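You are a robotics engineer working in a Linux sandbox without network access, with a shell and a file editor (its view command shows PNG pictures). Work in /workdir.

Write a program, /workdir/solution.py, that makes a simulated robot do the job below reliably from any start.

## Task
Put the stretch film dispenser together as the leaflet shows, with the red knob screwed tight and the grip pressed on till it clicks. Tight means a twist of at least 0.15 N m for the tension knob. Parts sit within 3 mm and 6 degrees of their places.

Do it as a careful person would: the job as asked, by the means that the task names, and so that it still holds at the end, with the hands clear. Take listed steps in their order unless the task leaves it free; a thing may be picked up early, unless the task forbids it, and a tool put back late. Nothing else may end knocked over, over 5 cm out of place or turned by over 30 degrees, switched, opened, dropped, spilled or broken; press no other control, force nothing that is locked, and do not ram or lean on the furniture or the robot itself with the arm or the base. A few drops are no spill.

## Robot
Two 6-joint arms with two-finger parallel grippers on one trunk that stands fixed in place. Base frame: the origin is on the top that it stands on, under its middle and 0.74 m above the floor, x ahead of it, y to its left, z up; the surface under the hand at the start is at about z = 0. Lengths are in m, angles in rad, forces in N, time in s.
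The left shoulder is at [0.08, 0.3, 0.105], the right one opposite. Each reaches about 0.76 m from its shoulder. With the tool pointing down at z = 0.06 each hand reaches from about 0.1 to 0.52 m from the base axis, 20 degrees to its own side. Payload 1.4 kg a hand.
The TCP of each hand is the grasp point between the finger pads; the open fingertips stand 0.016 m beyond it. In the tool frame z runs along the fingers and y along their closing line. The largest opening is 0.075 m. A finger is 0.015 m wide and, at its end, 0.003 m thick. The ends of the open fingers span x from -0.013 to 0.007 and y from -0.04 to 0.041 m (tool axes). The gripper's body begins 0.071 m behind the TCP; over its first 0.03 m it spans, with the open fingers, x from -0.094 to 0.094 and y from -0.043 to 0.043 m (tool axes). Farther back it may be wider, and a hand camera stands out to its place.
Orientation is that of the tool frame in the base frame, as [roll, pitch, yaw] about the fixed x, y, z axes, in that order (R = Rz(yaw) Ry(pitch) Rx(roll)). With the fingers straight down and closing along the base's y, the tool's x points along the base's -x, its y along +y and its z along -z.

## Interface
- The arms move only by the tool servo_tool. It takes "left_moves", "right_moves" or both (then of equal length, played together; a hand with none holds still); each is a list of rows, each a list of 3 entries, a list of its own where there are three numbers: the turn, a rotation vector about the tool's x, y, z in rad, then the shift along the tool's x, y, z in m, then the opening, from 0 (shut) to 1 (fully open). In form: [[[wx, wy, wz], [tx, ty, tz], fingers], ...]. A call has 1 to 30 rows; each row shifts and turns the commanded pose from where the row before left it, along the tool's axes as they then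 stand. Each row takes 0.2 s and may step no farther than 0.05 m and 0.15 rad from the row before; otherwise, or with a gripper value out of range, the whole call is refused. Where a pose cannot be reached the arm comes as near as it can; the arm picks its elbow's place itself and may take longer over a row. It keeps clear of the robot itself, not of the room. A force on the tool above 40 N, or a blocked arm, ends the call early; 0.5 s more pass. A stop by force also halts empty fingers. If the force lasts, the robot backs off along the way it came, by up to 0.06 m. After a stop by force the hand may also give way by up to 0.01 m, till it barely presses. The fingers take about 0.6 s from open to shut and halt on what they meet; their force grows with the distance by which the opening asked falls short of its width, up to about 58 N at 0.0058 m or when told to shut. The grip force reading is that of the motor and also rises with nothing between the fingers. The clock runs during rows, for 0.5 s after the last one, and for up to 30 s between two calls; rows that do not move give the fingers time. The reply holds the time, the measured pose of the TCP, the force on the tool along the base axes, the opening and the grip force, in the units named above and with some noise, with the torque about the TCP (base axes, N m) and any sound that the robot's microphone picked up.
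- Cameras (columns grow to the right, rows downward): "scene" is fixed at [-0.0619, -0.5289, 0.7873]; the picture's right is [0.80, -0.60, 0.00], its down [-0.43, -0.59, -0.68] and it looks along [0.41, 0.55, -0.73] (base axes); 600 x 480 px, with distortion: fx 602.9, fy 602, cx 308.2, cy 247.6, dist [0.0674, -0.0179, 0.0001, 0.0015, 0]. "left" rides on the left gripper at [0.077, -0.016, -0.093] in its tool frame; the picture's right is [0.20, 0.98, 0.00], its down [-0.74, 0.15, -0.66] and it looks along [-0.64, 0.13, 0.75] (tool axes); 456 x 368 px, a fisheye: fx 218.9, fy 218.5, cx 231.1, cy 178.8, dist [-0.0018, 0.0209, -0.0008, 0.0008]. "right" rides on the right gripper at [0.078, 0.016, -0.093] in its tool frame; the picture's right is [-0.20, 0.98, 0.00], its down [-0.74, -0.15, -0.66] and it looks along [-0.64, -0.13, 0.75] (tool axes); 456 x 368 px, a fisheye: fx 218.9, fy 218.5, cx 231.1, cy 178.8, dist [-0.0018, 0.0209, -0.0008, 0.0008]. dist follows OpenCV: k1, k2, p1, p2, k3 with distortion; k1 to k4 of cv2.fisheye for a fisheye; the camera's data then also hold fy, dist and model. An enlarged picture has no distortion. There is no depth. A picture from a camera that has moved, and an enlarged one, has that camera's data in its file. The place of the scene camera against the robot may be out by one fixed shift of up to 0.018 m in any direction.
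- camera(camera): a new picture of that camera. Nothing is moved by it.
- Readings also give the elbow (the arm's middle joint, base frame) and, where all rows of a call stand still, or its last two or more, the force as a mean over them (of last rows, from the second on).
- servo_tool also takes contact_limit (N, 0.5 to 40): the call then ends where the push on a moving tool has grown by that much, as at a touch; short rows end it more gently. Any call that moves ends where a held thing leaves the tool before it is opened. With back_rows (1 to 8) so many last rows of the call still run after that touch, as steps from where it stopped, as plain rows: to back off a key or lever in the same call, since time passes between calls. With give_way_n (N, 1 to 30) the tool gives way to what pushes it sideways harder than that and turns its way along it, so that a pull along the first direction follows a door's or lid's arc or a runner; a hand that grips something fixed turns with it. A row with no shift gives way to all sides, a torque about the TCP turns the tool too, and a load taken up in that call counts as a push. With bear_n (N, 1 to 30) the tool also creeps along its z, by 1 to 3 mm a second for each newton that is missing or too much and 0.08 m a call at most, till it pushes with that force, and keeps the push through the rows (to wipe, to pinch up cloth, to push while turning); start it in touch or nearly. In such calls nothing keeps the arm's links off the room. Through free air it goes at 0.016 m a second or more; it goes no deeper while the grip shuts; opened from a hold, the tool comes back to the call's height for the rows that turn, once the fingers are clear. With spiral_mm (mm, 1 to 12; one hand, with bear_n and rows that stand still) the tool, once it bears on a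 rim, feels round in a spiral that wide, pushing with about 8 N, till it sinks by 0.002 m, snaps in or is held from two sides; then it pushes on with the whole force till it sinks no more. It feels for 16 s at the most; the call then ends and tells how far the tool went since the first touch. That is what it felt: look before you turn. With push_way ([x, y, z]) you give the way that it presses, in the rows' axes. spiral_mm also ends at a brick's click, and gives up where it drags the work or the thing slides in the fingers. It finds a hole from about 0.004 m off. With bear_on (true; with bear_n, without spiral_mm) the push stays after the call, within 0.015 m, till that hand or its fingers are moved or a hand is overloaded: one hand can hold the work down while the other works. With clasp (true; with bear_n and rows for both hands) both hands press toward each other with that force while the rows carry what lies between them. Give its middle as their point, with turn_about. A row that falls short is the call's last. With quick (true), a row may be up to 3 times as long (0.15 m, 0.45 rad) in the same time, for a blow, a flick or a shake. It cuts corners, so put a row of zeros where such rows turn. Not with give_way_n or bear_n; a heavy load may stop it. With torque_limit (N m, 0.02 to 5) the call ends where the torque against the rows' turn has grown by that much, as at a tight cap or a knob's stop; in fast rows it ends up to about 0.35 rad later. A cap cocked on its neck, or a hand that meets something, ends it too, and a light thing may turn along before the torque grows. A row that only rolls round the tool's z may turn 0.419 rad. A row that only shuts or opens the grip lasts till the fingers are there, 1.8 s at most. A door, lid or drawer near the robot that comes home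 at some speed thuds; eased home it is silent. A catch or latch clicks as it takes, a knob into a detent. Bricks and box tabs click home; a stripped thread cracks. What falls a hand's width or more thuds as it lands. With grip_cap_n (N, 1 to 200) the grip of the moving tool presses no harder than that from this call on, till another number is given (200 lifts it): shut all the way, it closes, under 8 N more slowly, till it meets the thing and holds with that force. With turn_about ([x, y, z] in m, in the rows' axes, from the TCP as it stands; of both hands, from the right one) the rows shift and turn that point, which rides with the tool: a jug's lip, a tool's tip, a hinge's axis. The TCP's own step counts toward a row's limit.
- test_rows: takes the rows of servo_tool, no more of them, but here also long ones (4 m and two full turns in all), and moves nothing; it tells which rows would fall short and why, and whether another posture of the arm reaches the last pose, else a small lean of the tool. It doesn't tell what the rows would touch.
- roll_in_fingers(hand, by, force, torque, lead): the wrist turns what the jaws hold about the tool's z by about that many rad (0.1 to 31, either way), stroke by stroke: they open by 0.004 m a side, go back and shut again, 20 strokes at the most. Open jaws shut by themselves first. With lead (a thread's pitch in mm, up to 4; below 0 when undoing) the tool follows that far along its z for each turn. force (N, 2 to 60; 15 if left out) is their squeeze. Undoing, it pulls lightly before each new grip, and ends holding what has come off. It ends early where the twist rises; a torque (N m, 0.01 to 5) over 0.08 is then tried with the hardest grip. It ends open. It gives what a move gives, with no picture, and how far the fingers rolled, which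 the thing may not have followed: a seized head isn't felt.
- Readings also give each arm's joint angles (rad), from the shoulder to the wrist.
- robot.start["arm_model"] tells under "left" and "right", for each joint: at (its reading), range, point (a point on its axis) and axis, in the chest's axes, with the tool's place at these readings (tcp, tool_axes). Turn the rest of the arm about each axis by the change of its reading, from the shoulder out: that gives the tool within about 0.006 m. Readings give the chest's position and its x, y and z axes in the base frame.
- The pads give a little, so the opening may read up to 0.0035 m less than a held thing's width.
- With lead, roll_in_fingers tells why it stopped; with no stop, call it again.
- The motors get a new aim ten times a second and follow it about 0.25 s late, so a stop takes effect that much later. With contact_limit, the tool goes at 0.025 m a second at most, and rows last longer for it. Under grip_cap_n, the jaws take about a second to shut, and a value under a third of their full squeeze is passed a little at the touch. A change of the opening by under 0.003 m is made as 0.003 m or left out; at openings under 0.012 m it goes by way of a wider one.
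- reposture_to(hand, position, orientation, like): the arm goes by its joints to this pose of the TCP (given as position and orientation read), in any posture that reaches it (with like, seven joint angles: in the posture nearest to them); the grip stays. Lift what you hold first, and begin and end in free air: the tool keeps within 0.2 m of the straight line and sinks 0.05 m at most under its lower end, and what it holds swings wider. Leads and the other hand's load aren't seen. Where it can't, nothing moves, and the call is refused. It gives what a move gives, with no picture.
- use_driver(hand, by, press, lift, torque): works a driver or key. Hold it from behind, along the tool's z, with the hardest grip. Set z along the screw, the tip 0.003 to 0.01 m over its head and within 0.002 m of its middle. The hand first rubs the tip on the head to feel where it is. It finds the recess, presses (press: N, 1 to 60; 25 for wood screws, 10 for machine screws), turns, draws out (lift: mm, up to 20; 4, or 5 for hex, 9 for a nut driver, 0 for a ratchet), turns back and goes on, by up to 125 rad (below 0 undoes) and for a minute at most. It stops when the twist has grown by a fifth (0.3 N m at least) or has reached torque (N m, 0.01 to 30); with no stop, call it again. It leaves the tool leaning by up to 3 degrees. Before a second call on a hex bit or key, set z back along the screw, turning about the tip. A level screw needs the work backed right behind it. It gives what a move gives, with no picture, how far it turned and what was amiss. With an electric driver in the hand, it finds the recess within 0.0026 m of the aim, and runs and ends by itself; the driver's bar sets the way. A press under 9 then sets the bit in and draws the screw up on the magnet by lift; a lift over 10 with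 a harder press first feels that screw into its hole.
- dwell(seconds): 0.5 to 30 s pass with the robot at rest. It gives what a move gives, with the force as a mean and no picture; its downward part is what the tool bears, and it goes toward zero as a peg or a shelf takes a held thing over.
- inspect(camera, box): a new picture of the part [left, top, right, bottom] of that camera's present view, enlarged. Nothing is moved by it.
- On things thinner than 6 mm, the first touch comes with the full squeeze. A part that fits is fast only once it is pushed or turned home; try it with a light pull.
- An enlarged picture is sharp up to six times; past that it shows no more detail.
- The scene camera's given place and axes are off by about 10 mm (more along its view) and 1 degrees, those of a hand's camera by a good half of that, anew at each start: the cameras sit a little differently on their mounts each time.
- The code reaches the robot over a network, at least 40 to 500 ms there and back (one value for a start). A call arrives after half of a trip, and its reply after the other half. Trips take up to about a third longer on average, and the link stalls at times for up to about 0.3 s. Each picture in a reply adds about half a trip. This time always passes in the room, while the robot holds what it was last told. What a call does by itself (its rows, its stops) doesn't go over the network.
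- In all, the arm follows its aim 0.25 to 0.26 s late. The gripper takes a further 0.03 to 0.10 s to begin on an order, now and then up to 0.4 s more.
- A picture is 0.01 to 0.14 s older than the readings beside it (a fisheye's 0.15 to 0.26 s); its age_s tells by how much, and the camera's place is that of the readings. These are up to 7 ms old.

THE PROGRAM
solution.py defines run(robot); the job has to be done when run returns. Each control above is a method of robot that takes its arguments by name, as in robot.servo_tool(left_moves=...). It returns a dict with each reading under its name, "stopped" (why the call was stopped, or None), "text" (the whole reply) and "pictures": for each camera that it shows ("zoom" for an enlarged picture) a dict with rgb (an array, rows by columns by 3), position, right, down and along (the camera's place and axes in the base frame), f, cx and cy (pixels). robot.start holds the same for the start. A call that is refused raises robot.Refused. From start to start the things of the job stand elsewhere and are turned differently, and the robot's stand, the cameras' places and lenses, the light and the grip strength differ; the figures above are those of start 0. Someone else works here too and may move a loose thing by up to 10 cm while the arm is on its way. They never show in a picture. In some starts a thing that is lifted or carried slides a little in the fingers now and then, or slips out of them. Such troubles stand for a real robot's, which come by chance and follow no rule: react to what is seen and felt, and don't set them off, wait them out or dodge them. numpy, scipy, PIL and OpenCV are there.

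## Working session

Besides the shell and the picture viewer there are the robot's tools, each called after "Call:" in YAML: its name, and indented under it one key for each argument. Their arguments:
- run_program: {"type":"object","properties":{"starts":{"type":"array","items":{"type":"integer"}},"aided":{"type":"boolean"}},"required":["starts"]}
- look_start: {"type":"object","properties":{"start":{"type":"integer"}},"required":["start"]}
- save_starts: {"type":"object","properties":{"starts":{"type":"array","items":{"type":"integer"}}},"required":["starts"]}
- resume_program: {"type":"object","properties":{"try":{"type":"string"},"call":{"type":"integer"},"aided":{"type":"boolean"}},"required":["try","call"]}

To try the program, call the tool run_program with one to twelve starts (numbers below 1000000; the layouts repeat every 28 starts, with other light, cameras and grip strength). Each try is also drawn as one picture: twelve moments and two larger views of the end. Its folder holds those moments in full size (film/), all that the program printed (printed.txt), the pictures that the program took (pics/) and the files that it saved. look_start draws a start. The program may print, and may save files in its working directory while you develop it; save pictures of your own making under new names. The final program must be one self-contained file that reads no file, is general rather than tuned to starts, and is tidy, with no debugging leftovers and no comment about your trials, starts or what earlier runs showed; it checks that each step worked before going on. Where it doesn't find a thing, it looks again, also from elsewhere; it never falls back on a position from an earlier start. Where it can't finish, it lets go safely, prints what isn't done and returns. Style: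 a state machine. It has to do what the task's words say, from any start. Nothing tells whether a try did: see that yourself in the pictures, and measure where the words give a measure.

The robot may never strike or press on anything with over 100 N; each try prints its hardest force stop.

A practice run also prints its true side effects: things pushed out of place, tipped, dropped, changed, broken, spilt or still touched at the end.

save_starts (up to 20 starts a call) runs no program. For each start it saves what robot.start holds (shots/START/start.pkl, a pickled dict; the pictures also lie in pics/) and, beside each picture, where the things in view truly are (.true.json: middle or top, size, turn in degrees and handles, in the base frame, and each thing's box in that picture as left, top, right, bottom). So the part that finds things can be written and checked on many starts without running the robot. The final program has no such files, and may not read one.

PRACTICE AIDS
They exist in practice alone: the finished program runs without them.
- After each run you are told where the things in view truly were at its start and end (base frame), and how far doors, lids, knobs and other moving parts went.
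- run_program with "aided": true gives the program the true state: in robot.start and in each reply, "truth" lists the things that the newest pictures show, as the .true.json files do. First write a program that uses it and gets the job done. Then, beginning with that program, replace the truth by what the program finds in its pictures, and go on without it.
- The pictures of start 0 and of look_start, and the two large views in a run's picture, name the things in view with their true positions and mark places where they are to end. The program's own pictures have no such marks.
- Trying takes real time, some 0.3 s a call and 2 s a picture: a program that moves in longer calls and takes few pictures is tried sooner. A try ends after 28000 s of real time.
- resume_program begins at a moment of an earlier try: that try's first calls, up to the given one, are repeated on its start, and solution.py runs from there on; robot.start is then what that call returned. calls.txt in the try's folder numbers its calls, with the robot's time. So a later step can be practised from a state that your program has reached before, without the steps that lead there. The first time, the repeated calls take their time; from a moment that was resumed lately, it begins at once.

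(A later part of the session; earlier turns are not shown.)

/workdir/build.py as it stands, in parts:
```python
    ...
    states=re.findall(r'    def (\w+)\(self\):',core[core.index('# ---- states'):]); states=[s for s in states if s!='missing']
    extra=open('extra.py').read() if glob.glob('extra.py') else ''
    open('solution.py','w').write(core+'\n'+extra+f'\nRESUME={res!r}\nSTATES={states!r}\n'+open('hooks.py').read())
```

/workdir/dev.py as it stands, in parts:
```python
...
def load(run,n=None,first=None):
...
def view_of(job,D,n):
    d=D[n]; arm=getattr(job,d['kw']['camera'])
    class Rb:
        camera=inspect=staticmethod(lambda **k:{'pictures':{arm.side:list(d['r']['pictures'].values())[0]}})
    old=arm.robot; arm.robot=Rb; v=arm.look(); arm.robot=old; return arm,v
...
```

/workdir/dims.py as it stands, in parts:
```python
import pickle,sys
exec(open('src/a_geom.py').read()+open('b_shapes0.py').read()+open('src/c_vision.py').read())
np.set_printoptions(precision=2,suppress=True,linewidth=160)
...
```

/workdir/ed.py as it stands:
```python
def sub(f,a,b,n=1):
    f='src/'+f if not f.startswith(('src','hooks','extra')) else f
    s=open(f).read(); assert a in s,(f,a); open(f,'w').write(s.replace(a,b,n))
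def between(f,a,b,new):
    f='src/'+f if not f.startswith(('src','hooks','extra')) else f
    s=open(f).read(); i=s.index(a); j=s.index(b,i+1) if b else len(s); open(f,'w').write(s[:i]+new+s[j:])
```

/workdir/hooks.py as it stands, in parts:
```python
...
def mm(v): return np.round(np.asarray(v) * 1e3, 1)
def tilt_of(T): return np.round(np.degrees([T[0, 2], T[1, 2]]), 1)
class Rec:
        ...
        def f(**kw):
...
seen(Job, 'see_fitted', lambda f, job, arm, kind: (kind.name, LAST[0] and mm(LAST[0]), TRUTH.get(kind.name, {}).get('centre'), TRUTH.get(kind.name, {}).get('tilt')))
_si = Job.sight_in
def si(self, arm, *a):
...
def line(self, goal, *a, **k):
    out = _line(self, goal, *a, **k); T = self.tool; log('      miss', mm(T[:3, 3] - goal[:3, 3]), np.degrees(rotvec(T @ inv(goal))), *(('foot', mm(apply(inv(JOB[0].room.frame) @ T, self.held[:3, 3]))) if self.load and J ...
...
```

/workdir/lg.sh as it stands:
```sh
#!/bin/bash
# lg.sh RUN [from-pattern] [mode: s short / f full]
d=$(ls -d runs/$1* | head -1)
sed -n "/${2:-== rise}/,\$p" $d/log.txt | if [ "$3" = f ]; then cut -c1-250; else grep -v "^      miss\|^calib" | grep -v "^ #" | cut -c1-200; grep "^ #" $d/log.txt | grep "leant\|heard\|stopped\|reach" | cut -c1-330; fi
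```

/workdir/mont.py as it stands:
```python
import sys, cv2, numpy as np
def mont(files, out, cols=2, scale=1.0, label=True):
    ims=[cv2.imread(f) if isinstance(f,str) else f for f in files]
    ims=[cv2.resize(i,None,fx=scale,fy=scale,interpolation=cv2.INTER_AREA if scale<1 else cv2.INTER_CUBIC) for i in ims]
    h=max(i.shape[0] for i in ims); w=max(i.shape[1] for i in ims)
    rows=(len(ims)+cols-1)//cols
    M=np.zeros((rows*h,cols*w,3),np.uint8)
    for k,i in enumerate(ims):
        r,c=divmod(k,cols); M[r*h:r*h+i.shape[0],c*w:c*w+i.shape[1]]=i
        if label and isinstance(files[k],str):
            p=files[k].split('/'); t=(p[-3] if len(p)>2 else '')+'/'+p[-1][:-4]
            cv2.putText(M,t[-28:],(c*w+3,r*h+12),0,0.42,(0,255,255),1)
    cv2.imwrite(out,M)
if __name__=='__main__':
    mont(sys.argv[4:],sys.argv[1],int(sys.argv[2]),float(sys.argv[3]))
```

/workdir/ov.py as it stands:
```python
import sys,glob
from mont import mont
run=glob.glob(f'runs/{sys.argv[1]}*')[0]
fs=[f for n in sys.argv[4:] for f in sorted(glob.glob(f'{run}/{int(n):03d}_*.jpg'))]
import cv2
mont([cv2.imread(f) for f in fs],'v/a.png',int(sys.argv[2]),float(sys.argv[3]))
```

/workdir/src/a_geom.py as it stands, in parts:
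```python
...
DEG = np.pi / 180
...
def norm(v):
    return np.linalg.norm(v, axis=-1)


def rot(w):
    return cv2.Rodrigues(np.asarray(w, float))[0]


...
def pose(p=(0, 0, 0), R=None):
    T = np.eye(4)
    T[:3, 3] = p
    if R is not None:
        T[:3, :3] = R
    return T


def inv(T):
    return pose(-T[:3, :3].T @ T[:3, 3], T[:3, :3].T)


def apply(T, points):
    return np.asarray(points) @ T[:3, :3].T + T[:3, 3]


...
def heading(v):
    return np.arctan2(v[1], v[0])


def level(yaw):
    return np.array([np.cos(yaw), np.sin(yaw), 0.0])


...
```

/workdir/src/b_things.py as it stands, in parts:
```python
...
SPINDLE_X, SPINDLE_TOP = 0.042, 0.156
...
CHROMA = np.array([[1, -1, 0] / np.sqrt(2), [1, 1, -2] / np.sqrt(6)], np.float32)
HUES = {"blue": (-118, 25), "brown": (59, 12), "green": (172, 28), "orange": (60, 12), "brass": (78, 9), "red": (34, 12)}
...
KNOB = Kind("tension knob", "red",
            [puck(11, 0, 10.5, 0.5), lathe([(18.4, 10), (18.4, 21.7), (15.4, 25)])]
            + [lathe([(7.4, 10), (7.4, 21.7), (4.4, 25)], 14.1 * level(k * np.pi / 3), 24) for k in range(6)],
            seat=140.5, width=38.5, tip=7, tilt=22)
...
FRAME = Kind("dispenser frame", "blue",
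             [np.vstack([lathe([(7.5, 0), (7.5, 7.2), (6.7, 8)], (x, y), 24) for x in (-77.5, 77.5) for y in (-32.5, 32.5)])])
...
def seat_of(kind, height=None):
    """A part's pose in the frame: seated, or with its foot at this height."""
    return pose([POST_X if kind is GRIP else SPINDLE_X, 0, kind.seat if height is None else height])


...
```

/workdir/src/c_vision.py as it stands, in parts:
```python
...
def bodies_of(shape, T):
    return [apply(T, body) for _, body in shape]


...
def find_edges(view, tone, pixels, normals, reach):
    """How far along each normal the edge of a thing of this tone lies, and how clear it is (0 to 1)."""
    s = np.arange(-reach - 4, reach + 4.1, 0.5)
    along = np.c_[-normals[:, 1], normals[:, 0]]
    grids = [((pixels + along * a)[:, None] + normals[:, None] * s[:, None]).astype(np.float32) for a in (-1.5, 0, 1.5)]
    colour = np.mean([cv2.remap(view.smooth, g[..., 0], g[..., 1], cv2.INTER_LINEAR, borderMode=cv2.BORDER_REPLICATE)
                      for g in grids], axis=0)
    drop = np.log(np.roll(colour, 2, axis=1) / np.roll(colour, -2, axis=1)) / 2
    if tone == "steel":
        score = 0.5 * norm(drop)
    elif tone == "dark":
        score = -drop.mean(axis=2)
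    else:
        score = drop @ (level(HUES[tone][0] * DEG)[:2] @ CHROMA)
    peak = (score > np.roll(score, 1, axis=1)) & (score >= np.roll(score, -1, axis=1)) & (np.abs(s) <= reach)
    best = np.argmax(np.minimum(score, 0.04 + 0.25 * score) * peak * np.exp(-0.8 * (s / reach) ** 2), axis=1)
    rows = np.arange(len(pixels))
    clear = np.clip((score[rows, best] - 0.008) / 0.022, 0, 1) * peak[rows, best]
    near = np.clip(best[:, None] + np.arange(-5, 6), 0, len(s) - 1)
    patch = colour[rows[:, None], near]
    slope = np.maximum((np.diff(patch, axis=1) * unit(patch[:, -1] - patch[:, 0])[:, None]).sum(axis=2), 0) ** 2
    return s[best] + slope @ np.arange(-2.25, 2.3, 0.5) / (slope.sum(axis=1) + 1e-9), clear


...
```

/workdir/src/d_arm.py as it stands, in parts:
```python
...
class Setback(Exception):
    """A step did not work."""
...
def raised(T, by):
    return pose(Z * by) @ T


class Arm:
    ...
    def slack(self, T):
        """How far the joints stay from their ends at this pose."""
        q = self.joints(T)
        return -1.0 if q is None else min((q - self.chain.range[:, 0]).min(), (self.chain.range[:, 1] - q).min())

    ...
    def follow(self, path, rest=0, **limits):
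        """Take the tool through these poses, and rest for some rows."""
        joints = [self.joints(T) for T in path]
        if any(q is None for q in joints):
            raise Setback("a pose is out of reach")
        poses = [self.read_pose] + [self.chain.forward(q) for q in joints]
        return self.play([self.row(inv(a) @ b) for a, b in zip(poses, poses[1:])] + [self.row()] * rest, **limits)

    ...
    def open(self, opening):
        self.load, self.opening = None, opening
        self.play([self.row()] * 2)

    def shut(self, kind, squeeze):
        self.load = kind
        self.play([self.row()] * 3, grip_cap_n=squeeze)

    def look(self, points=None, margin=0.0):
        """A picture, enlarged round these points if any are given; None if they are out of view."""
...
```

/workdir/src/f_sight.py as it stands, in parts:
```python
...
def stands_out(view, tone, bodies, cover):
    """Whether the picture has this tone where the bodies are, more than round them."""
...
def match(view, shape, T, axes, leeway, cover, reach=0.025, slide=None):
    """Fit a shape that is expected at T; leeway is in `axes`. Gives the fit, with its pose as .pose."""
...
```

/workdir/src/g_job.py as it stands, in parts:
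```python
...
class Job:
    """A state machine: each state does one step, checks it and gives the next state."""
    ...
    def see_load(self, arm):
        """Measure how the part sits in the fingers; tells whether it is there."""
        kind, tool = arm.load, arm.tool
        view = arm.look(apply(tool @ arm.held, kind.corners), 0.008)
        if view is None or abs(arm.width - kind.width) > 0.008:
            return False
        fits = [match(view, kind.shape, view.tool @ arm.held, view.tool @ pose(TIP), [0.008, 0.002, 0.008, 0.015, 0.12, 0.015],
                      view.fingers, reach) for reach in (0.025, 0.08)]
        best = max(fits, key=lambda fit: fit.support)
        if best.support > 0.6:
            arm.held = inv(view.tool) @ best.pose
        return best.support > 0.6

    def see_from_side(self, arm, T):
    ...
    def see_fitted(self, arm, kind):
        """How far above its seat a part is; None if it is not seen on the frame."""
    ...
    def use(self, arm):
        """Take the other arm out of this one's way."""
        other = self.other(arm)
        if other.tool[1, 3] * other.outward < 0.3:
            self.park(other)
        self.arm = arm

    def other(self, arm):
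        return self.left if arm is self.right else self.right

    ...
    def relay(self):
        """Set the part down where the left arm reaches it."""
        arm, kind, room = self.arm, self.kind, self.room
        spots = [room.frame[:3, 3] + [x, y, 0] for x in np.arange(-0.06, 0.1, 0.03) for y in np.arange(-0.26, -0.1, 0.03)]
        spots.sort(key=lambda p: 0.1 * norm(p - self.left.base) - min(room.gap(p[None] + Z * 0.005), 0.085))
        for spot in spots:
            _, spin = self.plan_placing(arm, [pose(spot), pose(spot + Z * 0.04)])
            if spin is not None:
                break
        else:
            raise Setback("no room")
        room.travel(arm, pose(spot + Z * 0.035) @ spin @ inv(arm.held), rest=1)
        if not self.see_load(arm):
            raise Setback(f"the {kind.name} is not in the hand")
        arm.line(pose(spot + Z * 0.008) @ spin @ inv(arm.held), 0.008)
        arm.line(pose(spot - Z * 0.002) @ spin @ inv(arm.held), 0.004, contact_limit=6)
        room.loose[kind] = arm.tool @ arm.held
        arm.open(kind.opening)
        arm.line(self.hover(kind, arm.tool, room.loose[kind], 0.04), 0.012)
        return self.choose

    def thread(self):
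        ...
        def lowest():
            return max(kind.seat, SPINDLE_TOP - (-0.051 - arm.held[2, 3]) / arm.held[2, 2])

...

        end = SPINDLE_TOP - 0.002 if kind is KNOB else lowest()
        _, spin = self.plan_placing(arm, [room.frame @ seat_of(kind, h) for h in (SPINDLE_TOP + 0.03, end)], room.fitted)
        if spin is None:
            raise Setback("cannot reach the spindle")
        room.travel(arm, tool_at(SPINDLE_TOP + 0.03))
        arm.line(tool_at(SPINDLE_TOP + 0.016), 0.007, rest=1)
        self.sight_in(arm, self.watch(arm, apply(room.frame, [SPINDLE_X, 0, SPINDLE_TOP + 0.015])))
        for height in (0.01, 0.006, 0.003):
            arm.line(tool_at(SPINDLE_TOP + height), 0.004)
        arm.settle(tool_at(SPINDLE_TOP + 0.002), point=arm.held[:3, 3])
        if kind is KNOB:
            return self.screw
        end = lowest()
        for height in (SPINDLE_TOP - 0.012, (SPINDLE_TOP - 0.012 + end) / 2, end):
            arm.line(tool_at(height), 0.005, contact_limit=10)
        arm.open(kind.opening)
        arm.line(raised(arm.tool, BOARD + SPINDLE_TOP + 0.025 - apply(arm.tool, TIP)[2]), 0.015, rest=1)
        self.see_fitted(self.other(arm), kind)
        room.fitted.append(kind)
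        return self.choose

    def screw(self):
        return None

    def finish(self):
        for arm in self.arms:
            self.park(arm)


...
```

Call:
run_program:
  starts: [4]
  aided: true

```text
start 4: the program ran to its end; ended at 281 s after 156 calls; force stops 0; side effects: film reel is still touched; picture: runs/009_start4/film.png
truly, at the start (base frame, m): brake disc middle [0.405, 0.035, 0.017], turned -71.0 degrees; black core plug middle [0.325, 0.35, 0.026], turned -90.0 degrees; stretch film roll middle [0.443, 0.316, 0.062], turned 26.0 degrees; orange core plug middle [0.449, -0.182, 0.027], turned -132.0 degrees; thrust collar middle [0.339, 0.014, 0.017], turned -127.0 degrees; tension knob middle [0.42, -0.331, 0.025], turned -180.0 degrees; rubber grip middle [0.312, -0.291, 0.029], turned 15.0 degrees; dispenser frame middle [0.325, 0.115, 0.09], turned -180.0 degrees; orange t-shirt middle [0.597, -0.347, 0.04], its own corners (two of the hem, then the upper outer ends) [[0.553, -0.354, 0.006], [0.598, -0.355, 0.005], [0.652, -0.425, 0.005], [0.584, -0.237, 0.005]], the middle of its top edge [0.644, -0.332, 0.006], 19% lying open; white clothes tub middle [0.599, -0.34, 0.038], turned -90.0 degrees; grey work board middle [0.325, 0.05, 0.009], turned -90.0 degrees; leaflet middle [0.599, 0.08, 0.133], turned -90.0 degrees; bundle of card pads middle [0.606, 0.57, 0.014], turned -87.0 degrees
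truly, at the end (base frame, m): brake disc middle [0.367, 0.115, 0.025], turned -89.0 degrees; black core plug middle [0.368, 0.115, 0.043], turned -129.0 degrees; stretch film roll middle [0.367, 0.117, 0.234], turned -8.0 degrees; orange core plug middle [0.449, -0.182, 0.027], turned -132.0 degrees; thrust collar middle [0.339, 0.014, 0.017], turned -127.0 degrees; tension knob middle [0.42, -0.331, 0.025], turned -180.0 degrees; rubber grip middle [0.309, -0.28, 0.029], turned 103.0 degrees; dispenser frame middle [0.325, 0.115, 0.09], turned 180.0 degrees; grey work board middle [0.325, 0.05, 0.009], turned -90.0 degrees; leaflet middle [0.599, 0.08, 0.133], turned -90.0 degrees
^^^^^^^^^^^^^^^^^^^^^^^^^^^^^^^^^^^^^^^^^^^^^^^^^^^^^^^^^^^^^
  File "solution.py", line 1227, in si
    out = _si(self, arm, *a); T = inv(self.room.frame) @ arm.tool @ arm.held; t, f = TRUTH.get(arm.load.name), TRUTH.get(FRAME.name)
  File "solution.py", line 956, in sight_in
    raise Setback(f"the {arm.load.name} is not in the hand")
<run_path>.Setback: the stretch film roll is not in the hand
```

```bash
cd /workdir && ./lg.sh 009 "== choose"; grep -n "== thread" -A48 runs/009_start4/log.txt | grep "miss\|#" | sed -n 5,34p | cut -c1-150
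```

```text
== choose  left call 59 cpu 18
== pick brake disc right call 60 cpu 18
063_see_loose ok 0.96 n174  right brake disc [414.8  41.1  10.2] shift [-0.5 -5.2 -1.3] up 1.0 tilt [-0.1 -0.6] err [ 9.8  6.  -2.3] ttilt 0
065_see_loose ok 0.96 n157  right brake disc [416.   39.1  10.1] shift [ 1.2 -2.  -0.1] up 1.0 tilt [-0.2 -0.4] err [10.9  4.1 -2.4] ttilt 0
070_see_load ok 1.00 n142  right brake disc held [-2.   0.1 21.7] axis [-32.6  -0.6] err [ 8.9  5.1 -1.9] ttilt 1
== relay brake disc right call 70 cpu 19
072_see_load ok 0.99 n144  right brake disc held [-1.9  0.2 21.7] axis [-32.5  -0.6] err [11.4  3.  -0.6] ttilt 1
== choose brake disc right call 76 cpu 19
== pick brake disc left call 77 cpu 19
079_see_loose ok 0.98 n162  left brake disc [281.7 -51.1  12.9] shift [ 3.9 -0.5  1.5] up 1.0 tilt [-0.4  0.5] err [14.7  1.9  0.4] ttilt 0
081_see_loose ok 0.99 n159  left brake disc [282.  -50.4  12.7] shift [ 0.3  0.7 -0.2] up 1.0 tilt [-0.3  0.6] err [15.   2.6  0.2] ttilt 0
088_see_load ok 1.00 n147  left brake disc held [ 0.2  0.1 18.7] axis [-33.3   0. ] err [14.4  2.3  1.6] ttilt 1
== thread brake disc left call 88 cpu 20
092_see_load ok 0.92 n132  left brake disc held [ 0.1  0.1 18.9] axis [-33.3   0. ] err [12.8  7.9  0.7] ttilt 1
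093_see_frame ok 0.92 n283 {'blue': 0.93, 'steel': 0.91} left shift at tip [ 2.7  1.3 -1.1] tilt [ 0.1 -0.1] err [15.2  5.9 -1. ] ttilt 0
094_see_frame ok 0.86 n351 {'blue': 0.93, 'steel': 0.82} right shift at tip [-3.  -0.7  0.7] tilt [-0.2  0.1] err [12.5  5.  -0.5] ttilt 0
095_see_from_side ok 0.97 n102  own [ 38.3  -0.9 173.2] [0.3 0.1] side [ 40.2  -2.6 172.1] [ 0.6 -0.5]
   fused [ 40.6  -2.1 172. ] [ 0.8 -0.2] middle [ 40.6  -2.1 176.5] truly [ 41.  -2. 176.] 1
108_see_frame ok 0.83 n338 {'blue': 0.94, 'steel': 0.76} right shift at tip [-2.8 -0.9  0.7] tilt [-0.2  0.1] err [12.7  4.8 -0.5] ttilt 0
109_see_fitted ok 0.94 n133  brake disc 0.5 [0.367, 0.115, 0.025] 0
== choose brake disc left call 109 cpu 22
== pick black core plug left call 110 cpu 22
112_see_loose ok 0.95 n186  left black core plug [329.4 360.2  13. ] shift [-1.8  0.5 -0.1] up 1.0 tilt [-0.5 -0.3] err [ 4.3 10.1  0.5] ttilt 0
114_see_loose ok 0.95 n184  left black core plug [329.5 359.6  12.8] shift [ 0.  -0.6 -0.2] up 1.0 tilt [-0.6 -0.4] err [4.3 9.5 0.3] ttilt 0
121_see_load ok 0.97 n171  left black core plug held [ 3.9  0.2 24.9] axis [-30.8  -0.2] err [4.1 9.4 1.5] ttilt 1
== thread black core plug left call 121 cpu 22
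125_see_load ok 0.95 n167  left black core plug held [ 3.8  0.2 25.1] axis [-30.9  -0.3] err [12.9  7.2  0.3] ttilt 1
126_see_frame ok 0.90 n347 {'blue': 0.86, 'steel': 0.96, 'brown': 0.86} left shift at tip [-2.   0.6  0.5] tilt [-0.2  0.1] err [13.6  6.2 -0.8] ttilt 0
127_see_frame ok 0.86 n397 {'blue': 0.94, 'steel': 0.78, 'brown': 1.0} right shift at tip [-0.8 -1.2  0.7] tilt [-0.1  0.3] err [12.6  4.8 -0. ] ttilt 0
128_see_from_side ok 0.98 n154  own [ 44.5  -0.5 171.3] [ 0.7 -0.7] side [ 44.5  -1.2 170.9] [-0.  -1.5]
   fused [ 45.   -0.7 170.8] [ 0.6 -0.9] middle [ 45.1  -0.9 184.3] truly [ 45.   0. 184.] 1
141_see_frame ok 0.70 n323 {'blue': 0.84, 'steel': 0.72, 'brown': 0.28} right shift at tip [-0.8 -1.8 -0. ] tilt [-0.3 -0.1] err [12.9  4.8 -0.9] ttilt 0
142_see_fitted ok 0.94 n149  black core plug 0.6 [0.368, 0.115, 0.043] 0
== choose black core plug left call 142 cpu 24
== pick stretch film roll left call 143 cpu 24
145_see_loose ok 0.92 n217  left stretch film roll [450.7 330.   10.1] shift [-0.7  2.7 -0.6] up 1.0 tilt [ 0.1 -0. ] err [ 7.7 14.  -1.9] ttilt 0
147_see_loose ok 0.91 n189  left stretch film roll [450.1 329.5  10.4] shift [-0.6 -0.5  0.3] up 1.0 tilt [ 0.1 -0. ] err [ 7.2 13.5 -1.6] ttilt 0
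152_see_load ok 0.63 n103  left stretch film roll held [26.5  0.5 63.4] axis [-29.7  -0.4] err [ 6.9 12.6 -0.1] ttilt 2
== thread stretch film roll left call 152 cpu 25
156_see_load ok 0.59 n96  left stretch film roll held [26.5  0.5 63.4] axis [-29.7  -0.4] err [20.   3.4 -7.2] ttilt 0
Traceback (most recent call last):
  File "solution.py", line 1265, in run
    job.run()
    ~~~~~~~^^
  File "solution.py", line 819, in run
    state = state()
  File "solution.py", line 1240, in w
    log(f'== {name}', getattr(self.kind, 'name', ''), getattr(self.arm, 'side', ''), f'call {N[0]} cpu {time.process_time():.0f}'); snapshot(self, name); return old(self)
                                                                                                                                                                 ~~~^^^^^^
  File "solution.py", line 1134, in thread
    self.sight_in(arm, self.watch(arm, apply(room.frame, [SPINDLE_X, 0, SPINDLE_TOP + 0.015])))
    ~~~~~~~~~~~~~^^^^^^^^^^^^^^^^^^^^^^^^^^^^^^^^^^^^^^^^^^^^^^^^^^^^^^^^^^^^^^^^^^^^^^^^^^^^^^
  File "solution.py", line 1227, in si
    out = _si(self, arm, *a); T = inv(self.room.frame) @ arm.tool @ arm.held; t, f = TRUTH.get(arm.load.name), TRUTH.get(FRAME.name)
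  File "solution.py", line 956, in sight_in
    raise Setback(f"the {arm.load.name} is not in the hand")
<run_path>.Setback: the stretch film roll is not in the hand

END calls 156 cpu 25.303766307
 #74 144.6s r line<line n3 {'contact_limit': 6} [262.2 -66.2  27.5] F [-0.6, -0.6, 0.7] Tz -0.06 w 0.0413 36.6 stopped in row 3 (right hand): the force on the tool changed by as much as was asked; the commanded pose now lies on the row's line, as far along as the tool got ["stopped in row 3 (right hand): the force on the tool ch
133- #96 183.8s l line<line n2  [361.9 120.6 193.5] F [0.7, -1.0, 1.1] Tz -0.02 w 0.0428 33.5  
134-      miss [-0.5  0.  -0.4] [0.1 0.2 0.3] foot [ 41.5   0.1 165.5]
135- #97 184.7s l line<line n1  [362.6 121.1 189.5] F [0.0, 0.7, -0.2] Tz 0.04 w 0.0428 33.4  
136-      miss [ 0.2  0.5 -0.4] [0.2 0.2 0.3] foot [ 42.2   0.6 161.5]
137- #98 185.5s l line<line n1  [363.  120.2 187.3] F [2.2, -0.6, 1.5] Tz 0.0 w 0.0428 33.6  
138-      miss [ 0.6 -0.4  0.4] [-0.1 -0.6 -0.2] foot [ 42.7  -0.5 159.5]
139- #99 186.6s l line<line n2  [361.9 121.6 186.4] F [-0.4, -0.5, -0.3] Tz 0.02 w 0.0428 33.9  
140-      miss [-0.5  1.   0.5] [ 0.  -0.1 -0.1] foot [ 41.5   1.  158.5]
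141- #100 187.7s l line<line n2  [361.9 121.4 186.4] F [-0.8, -0.2, -1.3] Tz -0.02 w 0.0428 33.7  
142-      miss [-0.5  0.8  0.5] [ 0.  -0.1 -0.1] foot [ 41.5   0.8 158.5]
143- #101 188.7s l line<line n2  [361.8 120.7 185.5] F [-0.8, 0.3, -1.2] Tz 0.01 w 0.0428 33.7  
144-      miss [-0.6  0.1 -0.4] [ 0.1  0.1 -0.2] foot [ 41.3   0.1 157.6]
145- #102 189.8s l line<line n2  [362.2 120.4 185.4] F [-0.3, -0.4, -1.5] Tz 0.02 w 0.0428 33.6  
146-      miss [-0.2 -0.2 -0.5] [-0.1  0.3  0.2] foot [ 41.7  -0.2 157.4]
147- #103 191.1s l line<line n3 {'contact_limit': 10} [363.8 119.4 182.3] F [-1.3, -0.1, 4.8] Tz 0.02 w 0.0428 33.3  
148-      miss [ 1.4 -1.2 10.5] [-0.8 -1.2  0.3] foot [ 43.8  -1.4 154.8]
149- #104 193.8s l line<line n10 {'contact_limit': 10} [361.9 120.4 126.7] F [0.2, -0.4, 0.3] Tz 0.03 w 0.0428 33.8  
150-      miss [-0.5 -0.3 -7.7] [ 0.2  0.5 -0.1] foot [41.3 -0.2 98.7]
151- #105 195.6s l line<line n6 {'contact_limit': 10} [361.7 120.8  97. ] F [-0.6, 0.4, 1.3] Tz -0.04 w 0.0428 33.8  
152-      miss [-0.7  0.1  0.1] [ 0.   0.3 -0.2] foot [41.2  0.  69. ]
153- #106 196.9s l open<thread n2  [361.7 120.6  96.1] F [-0.9, 0.2, 0.2] Tz -0.03 w 0.0658 0.1  
154- #107 199.4s l line<line n9  [361.9 121.1 204.4] F [0.4, -0.2, -0.6] Tz 0.03 w 0.0658 0.0  
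155-      miss [ 0.3  0.4 -1. ] [ 0.2 -0.1 -0. ]
159- #110 205.2s r travel<park n21  [ 271.4 -395.   259.2] F [-0.6, -0.7, 1.3] Tz 0.01 w 0.075 0.1  
161- #111 209.5s l travel<pick n17  [319.3 350.  104.1] F [1.2, 0.6, 0.5] Tz 0.03 w 0.0738 0.0  
163- #113 211.6s l line<line n5  [318.9 349.3  60.5] F [0.3, -0.1, 1.4] Tz -0.05 w 0.0738 0.1  
164-      miss [ 1.  -0.4  0.5] [ 0.2 -0.2  0.3]
166- #115 213.3s l line<line n3  [317.4 349.5  38.5] F [0.6, -0.4, 0.3] Tz 0.03 w 0.0738 0.2  
167-      miss [-0.4  0.2 -0.2] [-0.3 -0.2  0.2]
168- #116 214.3s l line<line n2  [317.8 349.8  35.1] F [-0.5, -0.8, 0.7] Tz 0.0 w 0.0738 0.1  
```

```bash
cd /workdir && python3 ov.py 009 3 0.9 94 95 109 141 152 156; sed -n '/^ #129/,/^ #139/p' runs/009_start4/log.txt | cut -c1-130
```

```text
 #129 235.5s l line<line n2  [362.7 119.7 200.6] F [0.7, -0.9, 0.6] Tz -0.04 w 0.0359 34.0  
      miss [-0.1 -0.5 -1. ] [ 0.1  0.1 -0. ] foot [ 41.9  -0.5 165. ]
 #130 236.4s l line<line n1  [363.1 119.6 198.1] F [0.5, -0.4, -0.6] Tz -0.02 w 0.0359 33.9  
      miss [ 0.3 -0.6  0.5] [-0.2  0.1  0. ] foot [ 42.3  -0.7 162.5]
 #131 237.3s l line<line n1  [362.6 120.  194.8] F [0.9, -0.9, 1.8] Tz -0.01 w 0.0359 34.3  
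      miss [-0.2 -0.2  0.2] [-0.3 -0.1  0.1] foot [ 41.8  -0.3 159.3]
 #132 238.4s l line<line n2  [362.3 120.3 194. ] F [-0.3, 0.1, 0.6] Tz 0.0 w 0.0359 34.6  
      miss [-0.5  0.1  0.4] [-0.  -0.2  0.1] foot [ 41.5   0.1 158.5]
 #133 239.4s l line<line n2  [362.3 120.3 194. ] F [0.4, -0.6, 0.3] Tz -0.01 w 0.0359 34.3  
      miss [-0.5  0.1  0.4] [-0.1 -0.1  0. ] foot [ 41.5   0.1 158.5]
 #134 240.5s l line<line n2  [362.7 120.3 192.7] F [-1.0, -0.2, -0.4] Tz 0.02 w 0.0359 34.5  
      miss [-0.1  0.1 -0.9] [0.1 0.1 0. ] foot [ 41.8   0.1 157.1]
 #135 241.6s l line<line n2  [363.  120.  193.3] F [-0.8, 0.6, -0.7] Tz -0.01 w 0.0359 34.2  
      miss [ 0.2 -0.2 -0.3] [-0.  0.  0.] foot [ 42.2  -0.2 157.7]
 #136 242.9s l line<line n3 {'contact_limit': 10} [363.4 120.2 179.3] F [1.0, -0.7, 1.4] Tz 0.0 w 0.0359 34.2  
      miss [ 0.5  0.1 -0.3] [0.1 0.1 0. ] foot [ 42.4   0.1 143.7]
 #137 245.1s l line<line n8 {'contact_limit': 10} [362.7 119.6 140.3] F [0.7, -0.3, -0.1] Tz -0.01 w 0.0359 34.8  
      miss [-0.4 -0.5 -0.5] [ 0.   0.4 -0.1] foot [ 41.4  -0.5 104.7]
 #138 247.4s l line<line n8 {'contact_limit': 10} [362.7 119.7 105.3] F [-0.9, -0.3, -0.3] Tz -0.01 w 0.0359 34.2  
      miss [-0.6 -0.3  3.2] [-0.2 -0.  -0.2] foot [41.4 -0.4 69.8]
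 #139 249.1s l open<thread n2  [362.5 119.8 103.6] F [-0.2, -0.4, 0.7] Tz 0.0 w 0.0738 0.1  
```

View /workdir/v/a.png

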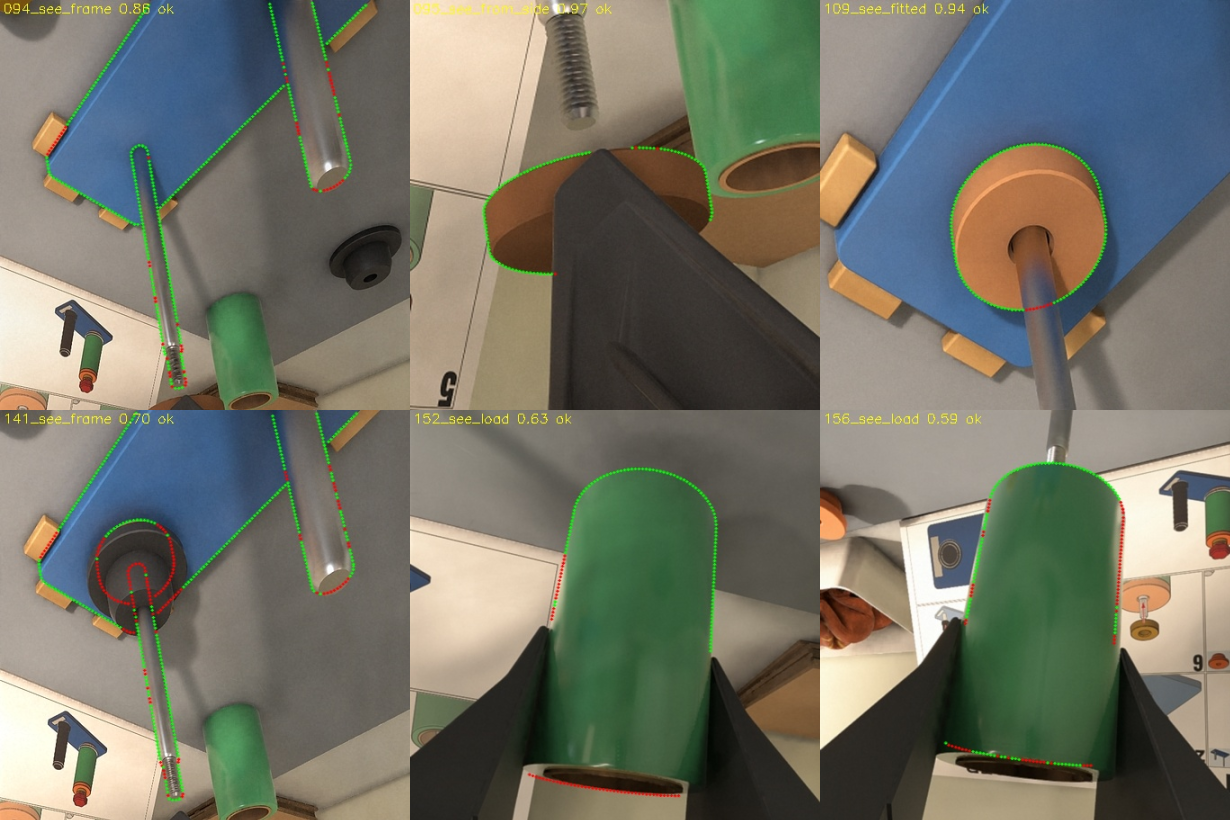

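```bash
cd /workdir
python3 - <<'EOF'
from ed import *
sub('c_vision.py','''    else:
        score = drop @ (level(HUES[tone][0] * DEG)[:2] @ CHROMA)
''','''    else:
        score = drop @ (level(HUES[tone][0] * DEG)[:2] @ CHROMA)
    if tone == "green":
        score = np.maximum(score, 0.15 * norm(drop))
''')
sub('g_job.py','''        if best.support > 0.6:
            arm.held = inv(view.tool) @ best.pose
        return best.support > 0.6
''','''        if best.support > 0.5:
            arm.held = inv(view.tool) @ best.pose
        return best.support > 0.5 or stands_out(view, kind.tone, bodies_of(kind.shape, inv(arm.mount) @ arm.held), view.fingers)
''')
sub('g_job.py','''        self.see_fitted(self.other(arm), kind)
        room.fitted.append(kind)
''','''        room.fitted.append(kind)
        self.see_fitted(self.other(arm), kind)
''')
between('g_job.py','        for height in (0.01, 0.006, 0.003):','        arm.open(kind.opening)','''        for height in (0.011, 0.007, 0.003, -0.001, -0.005):
            arm.line(tool_at(SPINDLE_TOP + height), 0.003)
        if kind is KNOB:
            self.knob = room.frame @ seat_of(kind, SPINDLE_TOP - 0.005) @ spin
            return self.screw
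        end = lowest()
        for height in np.linspace(SPINDLE_TOP - 0.005, end, 2 + int((SPINDLE_TOP - end) / 0.03))[1:]:
            arm.line(tool_at(height), 0.005, contact_limit=10)
''')
between('g_job.py','    def screw','    def finish','''    def see_knob(self, arm, T):
        view = arm.look(apply(T, KNOB.corners), 0.008)
        fit = max((match(view, KNOB.shape, T, T, [0.002, 0.002, 0.004, 0.02, 0.02, 0.15], view.fingers, reach)
                   for reach in (0.02, 0.05)), key=lambda fit: fit.support)
        return fit.pose if fit.support > 0.5 else None

    def screw(self):
        arm, room, knob = self.left, self.room, self.knob
        self.use(arm)
        held = arm.held

        def tool_at(angle, up=0.0):
            return pose(knob[:3, 3] + Z * up, rot(Z * angle) @ knob[:3, :3]) @ inv(held)

        def sweep(a, b, up=0.0, **limits):
            steps = np.linspace(0, 1, int(abs(b - a) / 0.13) + 2)[1:]
            return arm.follow([tool_at(a + (b - a) * t, up * t) for t in steps], **limits)

        angles = np.arange(-130, 131, 2) * DEG
        free = angles[[arm.slack(tool_at(a)) > 0.08 for a in angles]]
        print(free.min() / DEG, free.max() / DEG)
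        first, last = free.max(), free.min()
        self.see_knob(arm, arm.tool @ held)
        sweep(0, first)
        self.see_knob(arm, arm.tool @ held)
        sweep(first, last, torque_limit=0.3)
        self.see_knob(arm, arm.tool @ held)
        knob = pose((arm.tool @ held)[:3, 3], knob[:3, :3])
        for stroke in range(STROKES):
            arm.open(0.056)
            sweep(last, last + 120 * DEG, rest=1)
            seen = self.see_knob(arm, tool_at(last + 120 * DEG) @ held)
            if seen is None:
                raise Setback("knob")
            knob = pose(seen[:3, 3], knob[:3, :3])
            arm.line(tool_at(last + 120 * DEG))
            arm.shut(KNOB, 40)
            if not sweep(last + 120 * DEG, last, -0.002, torque_limit=0.3):
                break
        self.see_knob(arm, arm.tool @ held)
        arm.open(0.056)
        arm.line(raised(arm.tool, 0.04))
        room.fitted.append(KNOB)
        return None

''')
open('extra.py','w').write("STROKES=50\n")
sub('hooks.py',"_si = Job.sight_in","seen(Job, 'see_knob', lambda f, job, arm, T: (mm(apply(inv(job.room.frame), f.pose[:3, 3])), tilt_of(f.pose), 'dyaw', round(np.degrees(heading((inv(T) @ f.pose)[:3, 0]))), *[TRUTH[KNOB.name][q] for q in ('centre', 'yaw', 'tilt')], 'frame', *[TRUTH[FRAME.name][q] for q in ('centre', 'yaw', 'tilt')]))\n_si = Job.sight_in")
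EOF
python3 build.py resume 009 142
```

```text
resume in choose
```

Call:
resume_program:
  try: "runs/009_start4"
  call: 142
  aided: true

```text
start 4: the program ran to its end; ended at 542 s after 172 calls; force stops 0; side effects: none; picture: runs/010_start4/film.png
truly, at the start (base frame, m): brake disc middle [0.405, 0.035, 0.017], turned -71.0 degrees; black core plug middle [0.325, 0.35, 0.026], turned -90.0 degrees; stretch film roll middle [0.443, 0.316, 0.062], turned 26.0 degrees; orange core plug middle [0.449, -0.182, 0.027], turned -132.0 degrees; thrust collar middle [0.339, 0.014, 0.017], turned -127.0 degrees; tension knob middle [0.42, -0.331, 0.025], turned -180.0 degrees; rubber grip middle [0.312, -0.291, 0.029], turned 15.0 degrees; dispenser frame middle [0.325, 0.115, 0.09], turned -180.0 degrees; orange t-shirt middle [0.597, -0.347, 0.04], its own corners (two of the hem, then the upper outer ends) [[0.553, -0.354, 0.006], [0.598, -0.355, 0.005], [0.652, -0.425, 0.005], [0.584, -0.237, 0.005]], the middle of its top edge [0.644, -0.332, 0.006], 19% lying open; white clothes tub middle [0.599, -0.34, 0.038], turned -90.0 degrees; grey work board middle [0.325, 0.05, 0.009], turned -90.0 degrees; leaflet middle [0.599, 0.08, 0.133], turned -90.0 degrees; bundle of card pads middle [0.606, 0.57, 0.014], turned -87.0 degrees
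truly, at the end (base frame, m): brake disc middle [0.367, 0.116, 0.024], turned -88.0 degrees; black core plug middle [0.367, 0.116, 0.042], turned -129.0 degrees; stretch film roll middle [0.367, 0.116, 0.085], turned -11.0 degrees; orange core plug middle [0.367, 0.116, 0.129], turned -66.0 degrees; thrust collar middle [0.368, 0.116, 0.148], turned -135.0 degrees; tension knob middle [0.367, 0.115, 0.172], turned -92.0 degrees; rubber grip middle [0.309, -0.28, 0.029], turned 103.0 degrees; dispenser frame middle [0.325, 0.115, 0.09], turned -179.0 degrees; grey work board middle [0.325, 0.05, 0.009], turned -90.0 degrees; leaflet middle [0.599, 0.08, 0.133], turned -90.0 degrees; orange t-shirt middle [0.597, -0.347, 0.04], its own corners (two of the hem, then the upper outer ends) [[0.553, -0.354, 0.006], [0.598, -0.355, 0.005], [0.652, -0.425, 0.005], [0.584, -0.237, 0.005]], the middle of its top edge [0.644, -0.332, 0.006], 19% lying open; white clothes tub middle [0.599, -0.34, 0.038], turned -90.0 degrees
-62.0 62.0
kind, 'name', ''), getattr(self.arm, 'side', ''), f'call {N[0]} cpu {time.process_time():.0f}'); snapshot(self, name); return old(self)
                                                                                                                                                                 ~~~^^^^^^
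  File "solution.py", line 1184, in screw
    raise Setback("knob")
<run_path>.Setback: knob
```

```bash
cd /workdir && ./lg.sh 010 "== choose" | grep -v "see_loose\|^  File\|^    " | cut -c1-190; sed -n '/== screw/,$p' runs/010_start4/log.txt | grep "^ #" | cut -c1-150 | tail -22
```

```text
== choose black core plug left call 142 cpu 1
== pick stretch film roll left call 143 cpu 1
154_see_load ok 0.90 n146  left stretch film roll held [26.6 -0.1 66.3] axis [-29.4   0.2] err [ 7.4 12.  -0.8] ttilt 1
== thread stretch film roll left call 154 cpu 2
158_see_load ok 0.90 n147  left stretch film roll held [26.1 -0.2 67. ] axis [-28.3   0.1] err [13.7  6.6 -1.2] ttilt 1
159_see_frame ok 0.86 n295 {'blue': 0.83, 'steel': 0.85, 'dark': 0.89} left shift at tip [ 2.6 -1.1 -0.2] tilt [ 0.3 -0.2] err [15.4  5.6 -0.6] ttilt 0
160_see_frame ok 0.86 n391 {'blue': 0.9, 'brown': 1.0, 'steel': 0.81, 'dark': 0.9} right shift at tip [-4.8 -0.   0.6] tilt [-0.2  0.3] err [11.3  4.7 -0.3] ttilt 0
161_see_from_side ok 0.94 n163  own [ 40.6   0.8 171.6] [-1.6  0.4] side [ 43.2   3.7 169.7] [0.7 1.1]
   fused [ 41.6   0.5 170.8] [-0.   0.3] middle [ 41.6   0.8 220.8] truly [ 42.   1. 222.] 1
174_see_frame ok 0.86 n416 {'blue': 0.91, 'steel': 0.81, 'dark': 0.97, 'green': 0.84, 'brown': 1.0} right shift at tip [-4.6  0.4  0.5] tilt [-0.1  0.2] err [11.4  5.1 -0.4] ttilt 0
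175_see_fitted ok 0.98 n186  stretch film roll -0.2 [0.368, 0.116, 0.085] 0
== choose stretch film roll left call 175 cpu 3
== pick orange core plug right call 176 cpu 3
185_see_load ok 0.88 n164  right orange core plug held [12.1 -0.2 37. ] axis [-30.2   0.3] err [13.6 -0.3 -3.2] ttilt 1
== relay orange core plug right call 185 cpu 4
187_see_load ok 0.99 n185  right orange core plug held [12.1 -0.1 36.9] axis [-30.3   0.3] err [11.6  3.6 -0.3] ttilt 0
== choose orange core plug right call 191 cpu 4
== pick orange core plug left call 192 cpu 4
201_see_load ok 1.00 n177  left orange core plug held [ 6.8 -0.1 36.7] axis [-24.1   0.4] err [14.8  2.4  1.1] ttilt 1
== thread orange core plug left call 201 cpu 5
205_see_load ok 0.85 n152  left orange core plug held [ 6.8 -0.1 36.8] axis [-24.1   0.4] err [12.4  6.4 -0.4] ttilt 1
206_see_frame ok 0.76 n319 {'blue': 0.99, 'steel': 0.37, 'dark': 0.17, 'green': 0.9} left shift at tip [-1.1  1.6 -1.1] tilt [0.1 0.4] err [14.6  6.  -1.9] ttilt 0
207_see_frame ok 0.85 n406 {'blue': 0.87, 'steel': 0.8, 'dark': 0.88, 'green': 0.85, 'brown': 1.0} right shift at tip [-3.4 -1.2  1.5] tilt [-0.1  0.3] err [11.4  5.  -0.5] ttilt 0
208_see_from_side ok 0.98 n149  own [ 41.1  -0.8 173.8] [ 0.5 -0.8] side [ 43.   -0.4 172.5] [ 0.5 -1. ]
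   fused [ 42.5  -1.3 172.8] [ 0.6 -0.9] middle [ 42.6  -1.5 187.3] truly [ 44.   1. 187.] 1
218_see_frame ok 0.88 n447 {'blue': 0.87, 'steel': 0.81, 'dark': 0.94, 'green': 0.89, 'brown': 1.0, 'orange': 1.0} right shift at tip [-3.5 -1.6  1.4] tilt [-0.1  0.1] err [11.4  4.9 -0.6] t
219_see_fitted ok 0.97 n149  orange core plug 0.4 [0.367, 0.115, 0.129] 0
== choose orange core plug left call 219 cpu 7
== pick thrust collar left call 220 cpu 7
231_see_load ok 1.00 n121  left thrust collar held [ 0.2  0.  18.1] axis [-24.6  -0.4] err [11.9  5.9  0.6] ttilt 1
== thread thrust collar left call 231 cpu 8
235_see_load ok 1.00 n119  left thrust collar held [ 0.2  0.1 18.1] axis [-24.5  -0.5] err [12.4  8.5  0.8] ttilt 0
236_see_frame ok 0.78 n362 {'blue': 0.77, 'steel': 0.33, 'dark': 0.22, 'green': 1.0, 'orange': 0.98} left shift at tip [-1.3  0.3  1.5] tilt [-0.4  0.3] err [13.9  6.6 -0.7] ttilt 0
237_see_frame ok 0.85 n426 {'blue': 0.93, 'steel': 0.82, 'dark': 0.83, 'green': 0.72, 'orange': 1.0} right shift at tip [-0.9 -2.   0.5] tilt [-0.1  0.1] err [12.7  5.  -0. ] ttilt 0
238_see_from_side ok 0.79 n61  own [ 43.7   0.6 170.8] [0.4 0.2] side [ 46.3   2.2 169.3] [-0.6 -0.2]
   fused [ 44.7   0.2 170.2] [-0.2  0.3] middle [ 44.7   0.3 174.7] truly [ 45.   1. 174.] 0
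247_see_frame ok 0.84 n438 {'blue': 0.93, 'steel': 0.82, 'dark': 0.88, 'green': 0.69, 'brass': 0.82, 'orange': 1.0} right shift at tip [-0.8 -2.2  0.6] tilt [-0.1  0.1] err [12.8  4.8  0.1] 
248_see_fitted ok 0.80 n96  thrust collar 0.6 [0.368, 0.116, 0.148] 0
== choose thrust collar left call 248 cpu 9
== pick tension knob right call 249 cpu 9
== choose tension knob right call 253 cpu 11
== pick tension knob right call 253 cpu 11
262_see_load ok 0.81 n130  right tension knob held [ 1.3  0.5 20.1] axis [-23.1  -0.4] err [10.5 -0.7 -2.7] ttilt 1
== relay tension knob right call 262 cpu 13
264_see_load ok 0.84 n130  right tension knob held [ 1.4  0.5 20. ] axis [-23.2  -0.5] err [ 9.2  2.3 -0.2] ttilt 1
== choose tension knob right call 268 cpu 14
== pick tension knob left call 269 cpu 14
281_see_load ok 0.85 n135  left tension knob held [ 2.2 -0.2 19.6] axis [-23.    0.4] err [11.7  3.8  1.8] ttilt 1
== thread tension knob left call 281 cpu 16
285_see_load ok 0.73 n115  left tension knob held [ 2.2 -0.3 19.5] axis [-23.1   0.5] err [10.7  7.7  0.4] ttilt 1
286_see_frame ok 0.74 n380 {'blue': 0.75, 'steel': 0.25, 'dark': 0.18, 'green': 0.99, 'brass': 0.46, 'orange': 0.98} left shift at tip [-0.4 -0.5  0.2] tilt [-0.4  0.1] err [13.6  6.2 -0.6] 
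287_see_frame ok 0.83 n430 {'blue': 0.93, 'steel': 0.77, 'dark': 0.8, 'green': 0.71, 'brass': 0.84, 'orange': 1.0} right shift at tip [-0.3 -1.7  0.5] tilt [-0.1  0.1] err [12.8  4.7  0.2] t
288_see_from_side ok 0.89 n82  own [ 41.6   0.6 171.9] [0.2 0.4] side [ 43.3  -0.6 171.4] [-1.5  0.8]
   fused [ 43.3  -0.1 171. ] [-1.2  0.9] middle [ 43.1   0.1 183.5] truly [ 44.   1. 184.] 1
== screw tension knob left call 293 cpu 18
295_see_knob ok 0.77 n123  [ 40.8   0.2 154.4] [-0.   0.6] dyaw 1 [0.368, 0.115, 0.178] -121.0 0 frame [0.325, 0.115, 0.09] -180.0 0
297_see_knob ok 0.81 n116  [ 38.5   0.9 149.4] [ 1.7 -0.5] dyaw 21 [0.367, 0.116, 0.173] -107.0 0 frame [0.325, 0.115, 0.09] -179.0 0
299_see_knob ok 0.75 n103  [ 40.1   2.5 149.4] [ 0.2 -1.4] dyaw 23 [0.367, 0.116, 0.173] 146.0 0 frame [0.325, 0.115, 0.09] -179.0 0
302_see_knob ok 0.84 n195  [ 38.9   0.5 148.2] [ 0.2 -0.4] dyaw -28 [0.367, 0.116, 0.173] 148.0 0 frame [0.325, 0.115, 0.09] -179.0 0
308_see_knob ok 0.65 n148  [ 38.1   0.  147.9] [ 0.3 -0.1] dyaw -26 [0.367, 0.116, 0.172] 28.0 0 frame [0.325, 0.115, 0.09] -179.0 0
314_see_knob NO 0.37 n85  [ 38.   -0.6 148. ] [-0.7  0.6] dyaw 10 [0.367, 0.115, 0.172] -92.0 0 frame [0.325, 0.115, 0.09] -179.0 0
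Traceback (most recent call last):
<run_path>.Setback: knob

END calls 314 cpu 19.529367521
 #189 328.0s r line<line n4 {'contact_limit': 6} [266.9 -61.8  48.6] F [-1.8, -1.0, -1.0] Tz -0.02 w 0.0542 33.8 stopped in row 4 (right hand): the force on the tool changed by as much as wa
 #266 449.6s r line<line n3 {'contact_limit': 6} [268.6 -29.8  32. ] F [0.6, -0.8, 0.8] Tz 0.0 w 0.0421 37.5 stopped in row 3 (right hand): the force on the tool changed by as much as was as
 #294 501.7s r travel<park n21  [ 269.8 -394.2  258. ] F [0.7, -0.2, 0.6] Tz -0.01 w 0.075 0.0  
 #296 505.2s l sweep<screw n9  [356.7 112.  181.9] F [-1.4, 1.7, -0.5] Tz -0.84 w 0.0384 35.5  
 #298 510.1s l sweep<screw n17 {'torque_limit': 0.3} [368.8 129.2 181.7] F [-1.2, 0.8, -1.6] Tz 0.03 w 0.0374 29.9  
 #300 511.9s l open<screw n2  [376.6 126.1 183.4] F [-1.2, 0.0, -0.4] Tz 0.05 w 0.0564 0.1  
 #301 516.1s l sweep<screw n18  [367.  117.6 182.1] F [-1.7, 0.9, -1.4] Tz -0.01 w 0.0564 0.1  
 #303 517.6s l line<line n1  [362.4 112.9 180.8] F [-2.4, 3.3, -2.5] Tz -0.05 w 0.0564 0.1  
 #304 519.5s l shut<screw n3 {'grip_cap_n': 40} [362.4 112.4 181.1] F [0.7, 0.0, 0.7] Tz -0.01 w 0.0367 35.7  
 #305 523.5s l sweep<screw n17 {'torque_limit': 0.3} [368.1 120.7 180.7] F [-0.3, 0.0, -0.5] Tz 0.09 w 0.0367 36.3  
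 #306 524.8s l open<screw n2  [368.5 120.8 180.7] F [-0.6, 0.9, -0.7] Tz 0.03 w 0.0556 0.1  
 #307 529.1s l sweep<screw n18  [361.2 113.8 178.7] F [-0.9, 1.3, -1.5] Tz -0.02 w 0.0556 0.0  
 #309 530.5s l line<line n1  [362.1 112.5 179.4] F [-0.6, 0.5, -1.0] Tz -0.01 w 0.0556 0.0  
 #310 532.3s l shut<screw n3 {'grip_cap_n': 40} [361.8 112.1 179.4] F [0.1, 0.4, 0.4] Tz 0.0 w 0.0367 37.9  
 #311 536.4s l sweep<screw n17 {'torque_limit': 0.3} [368.6 121.4 179.2] F [-1.6, 0.9, 0.0] Tz 0.02 w 0.0367 37.4  
 #312 537.7s l open<screw n2  [368.5 121.1 179.2] F [-0.6, 0.0, -0.9] Tz 0.05 w 0.0556 0.1  
 #313 542.0s l sweep<screw n18  [361.  112.2 181.2] F [-0.6, 0.2, -1.5] Tz -0.04 w 0.0556 0.2  
```

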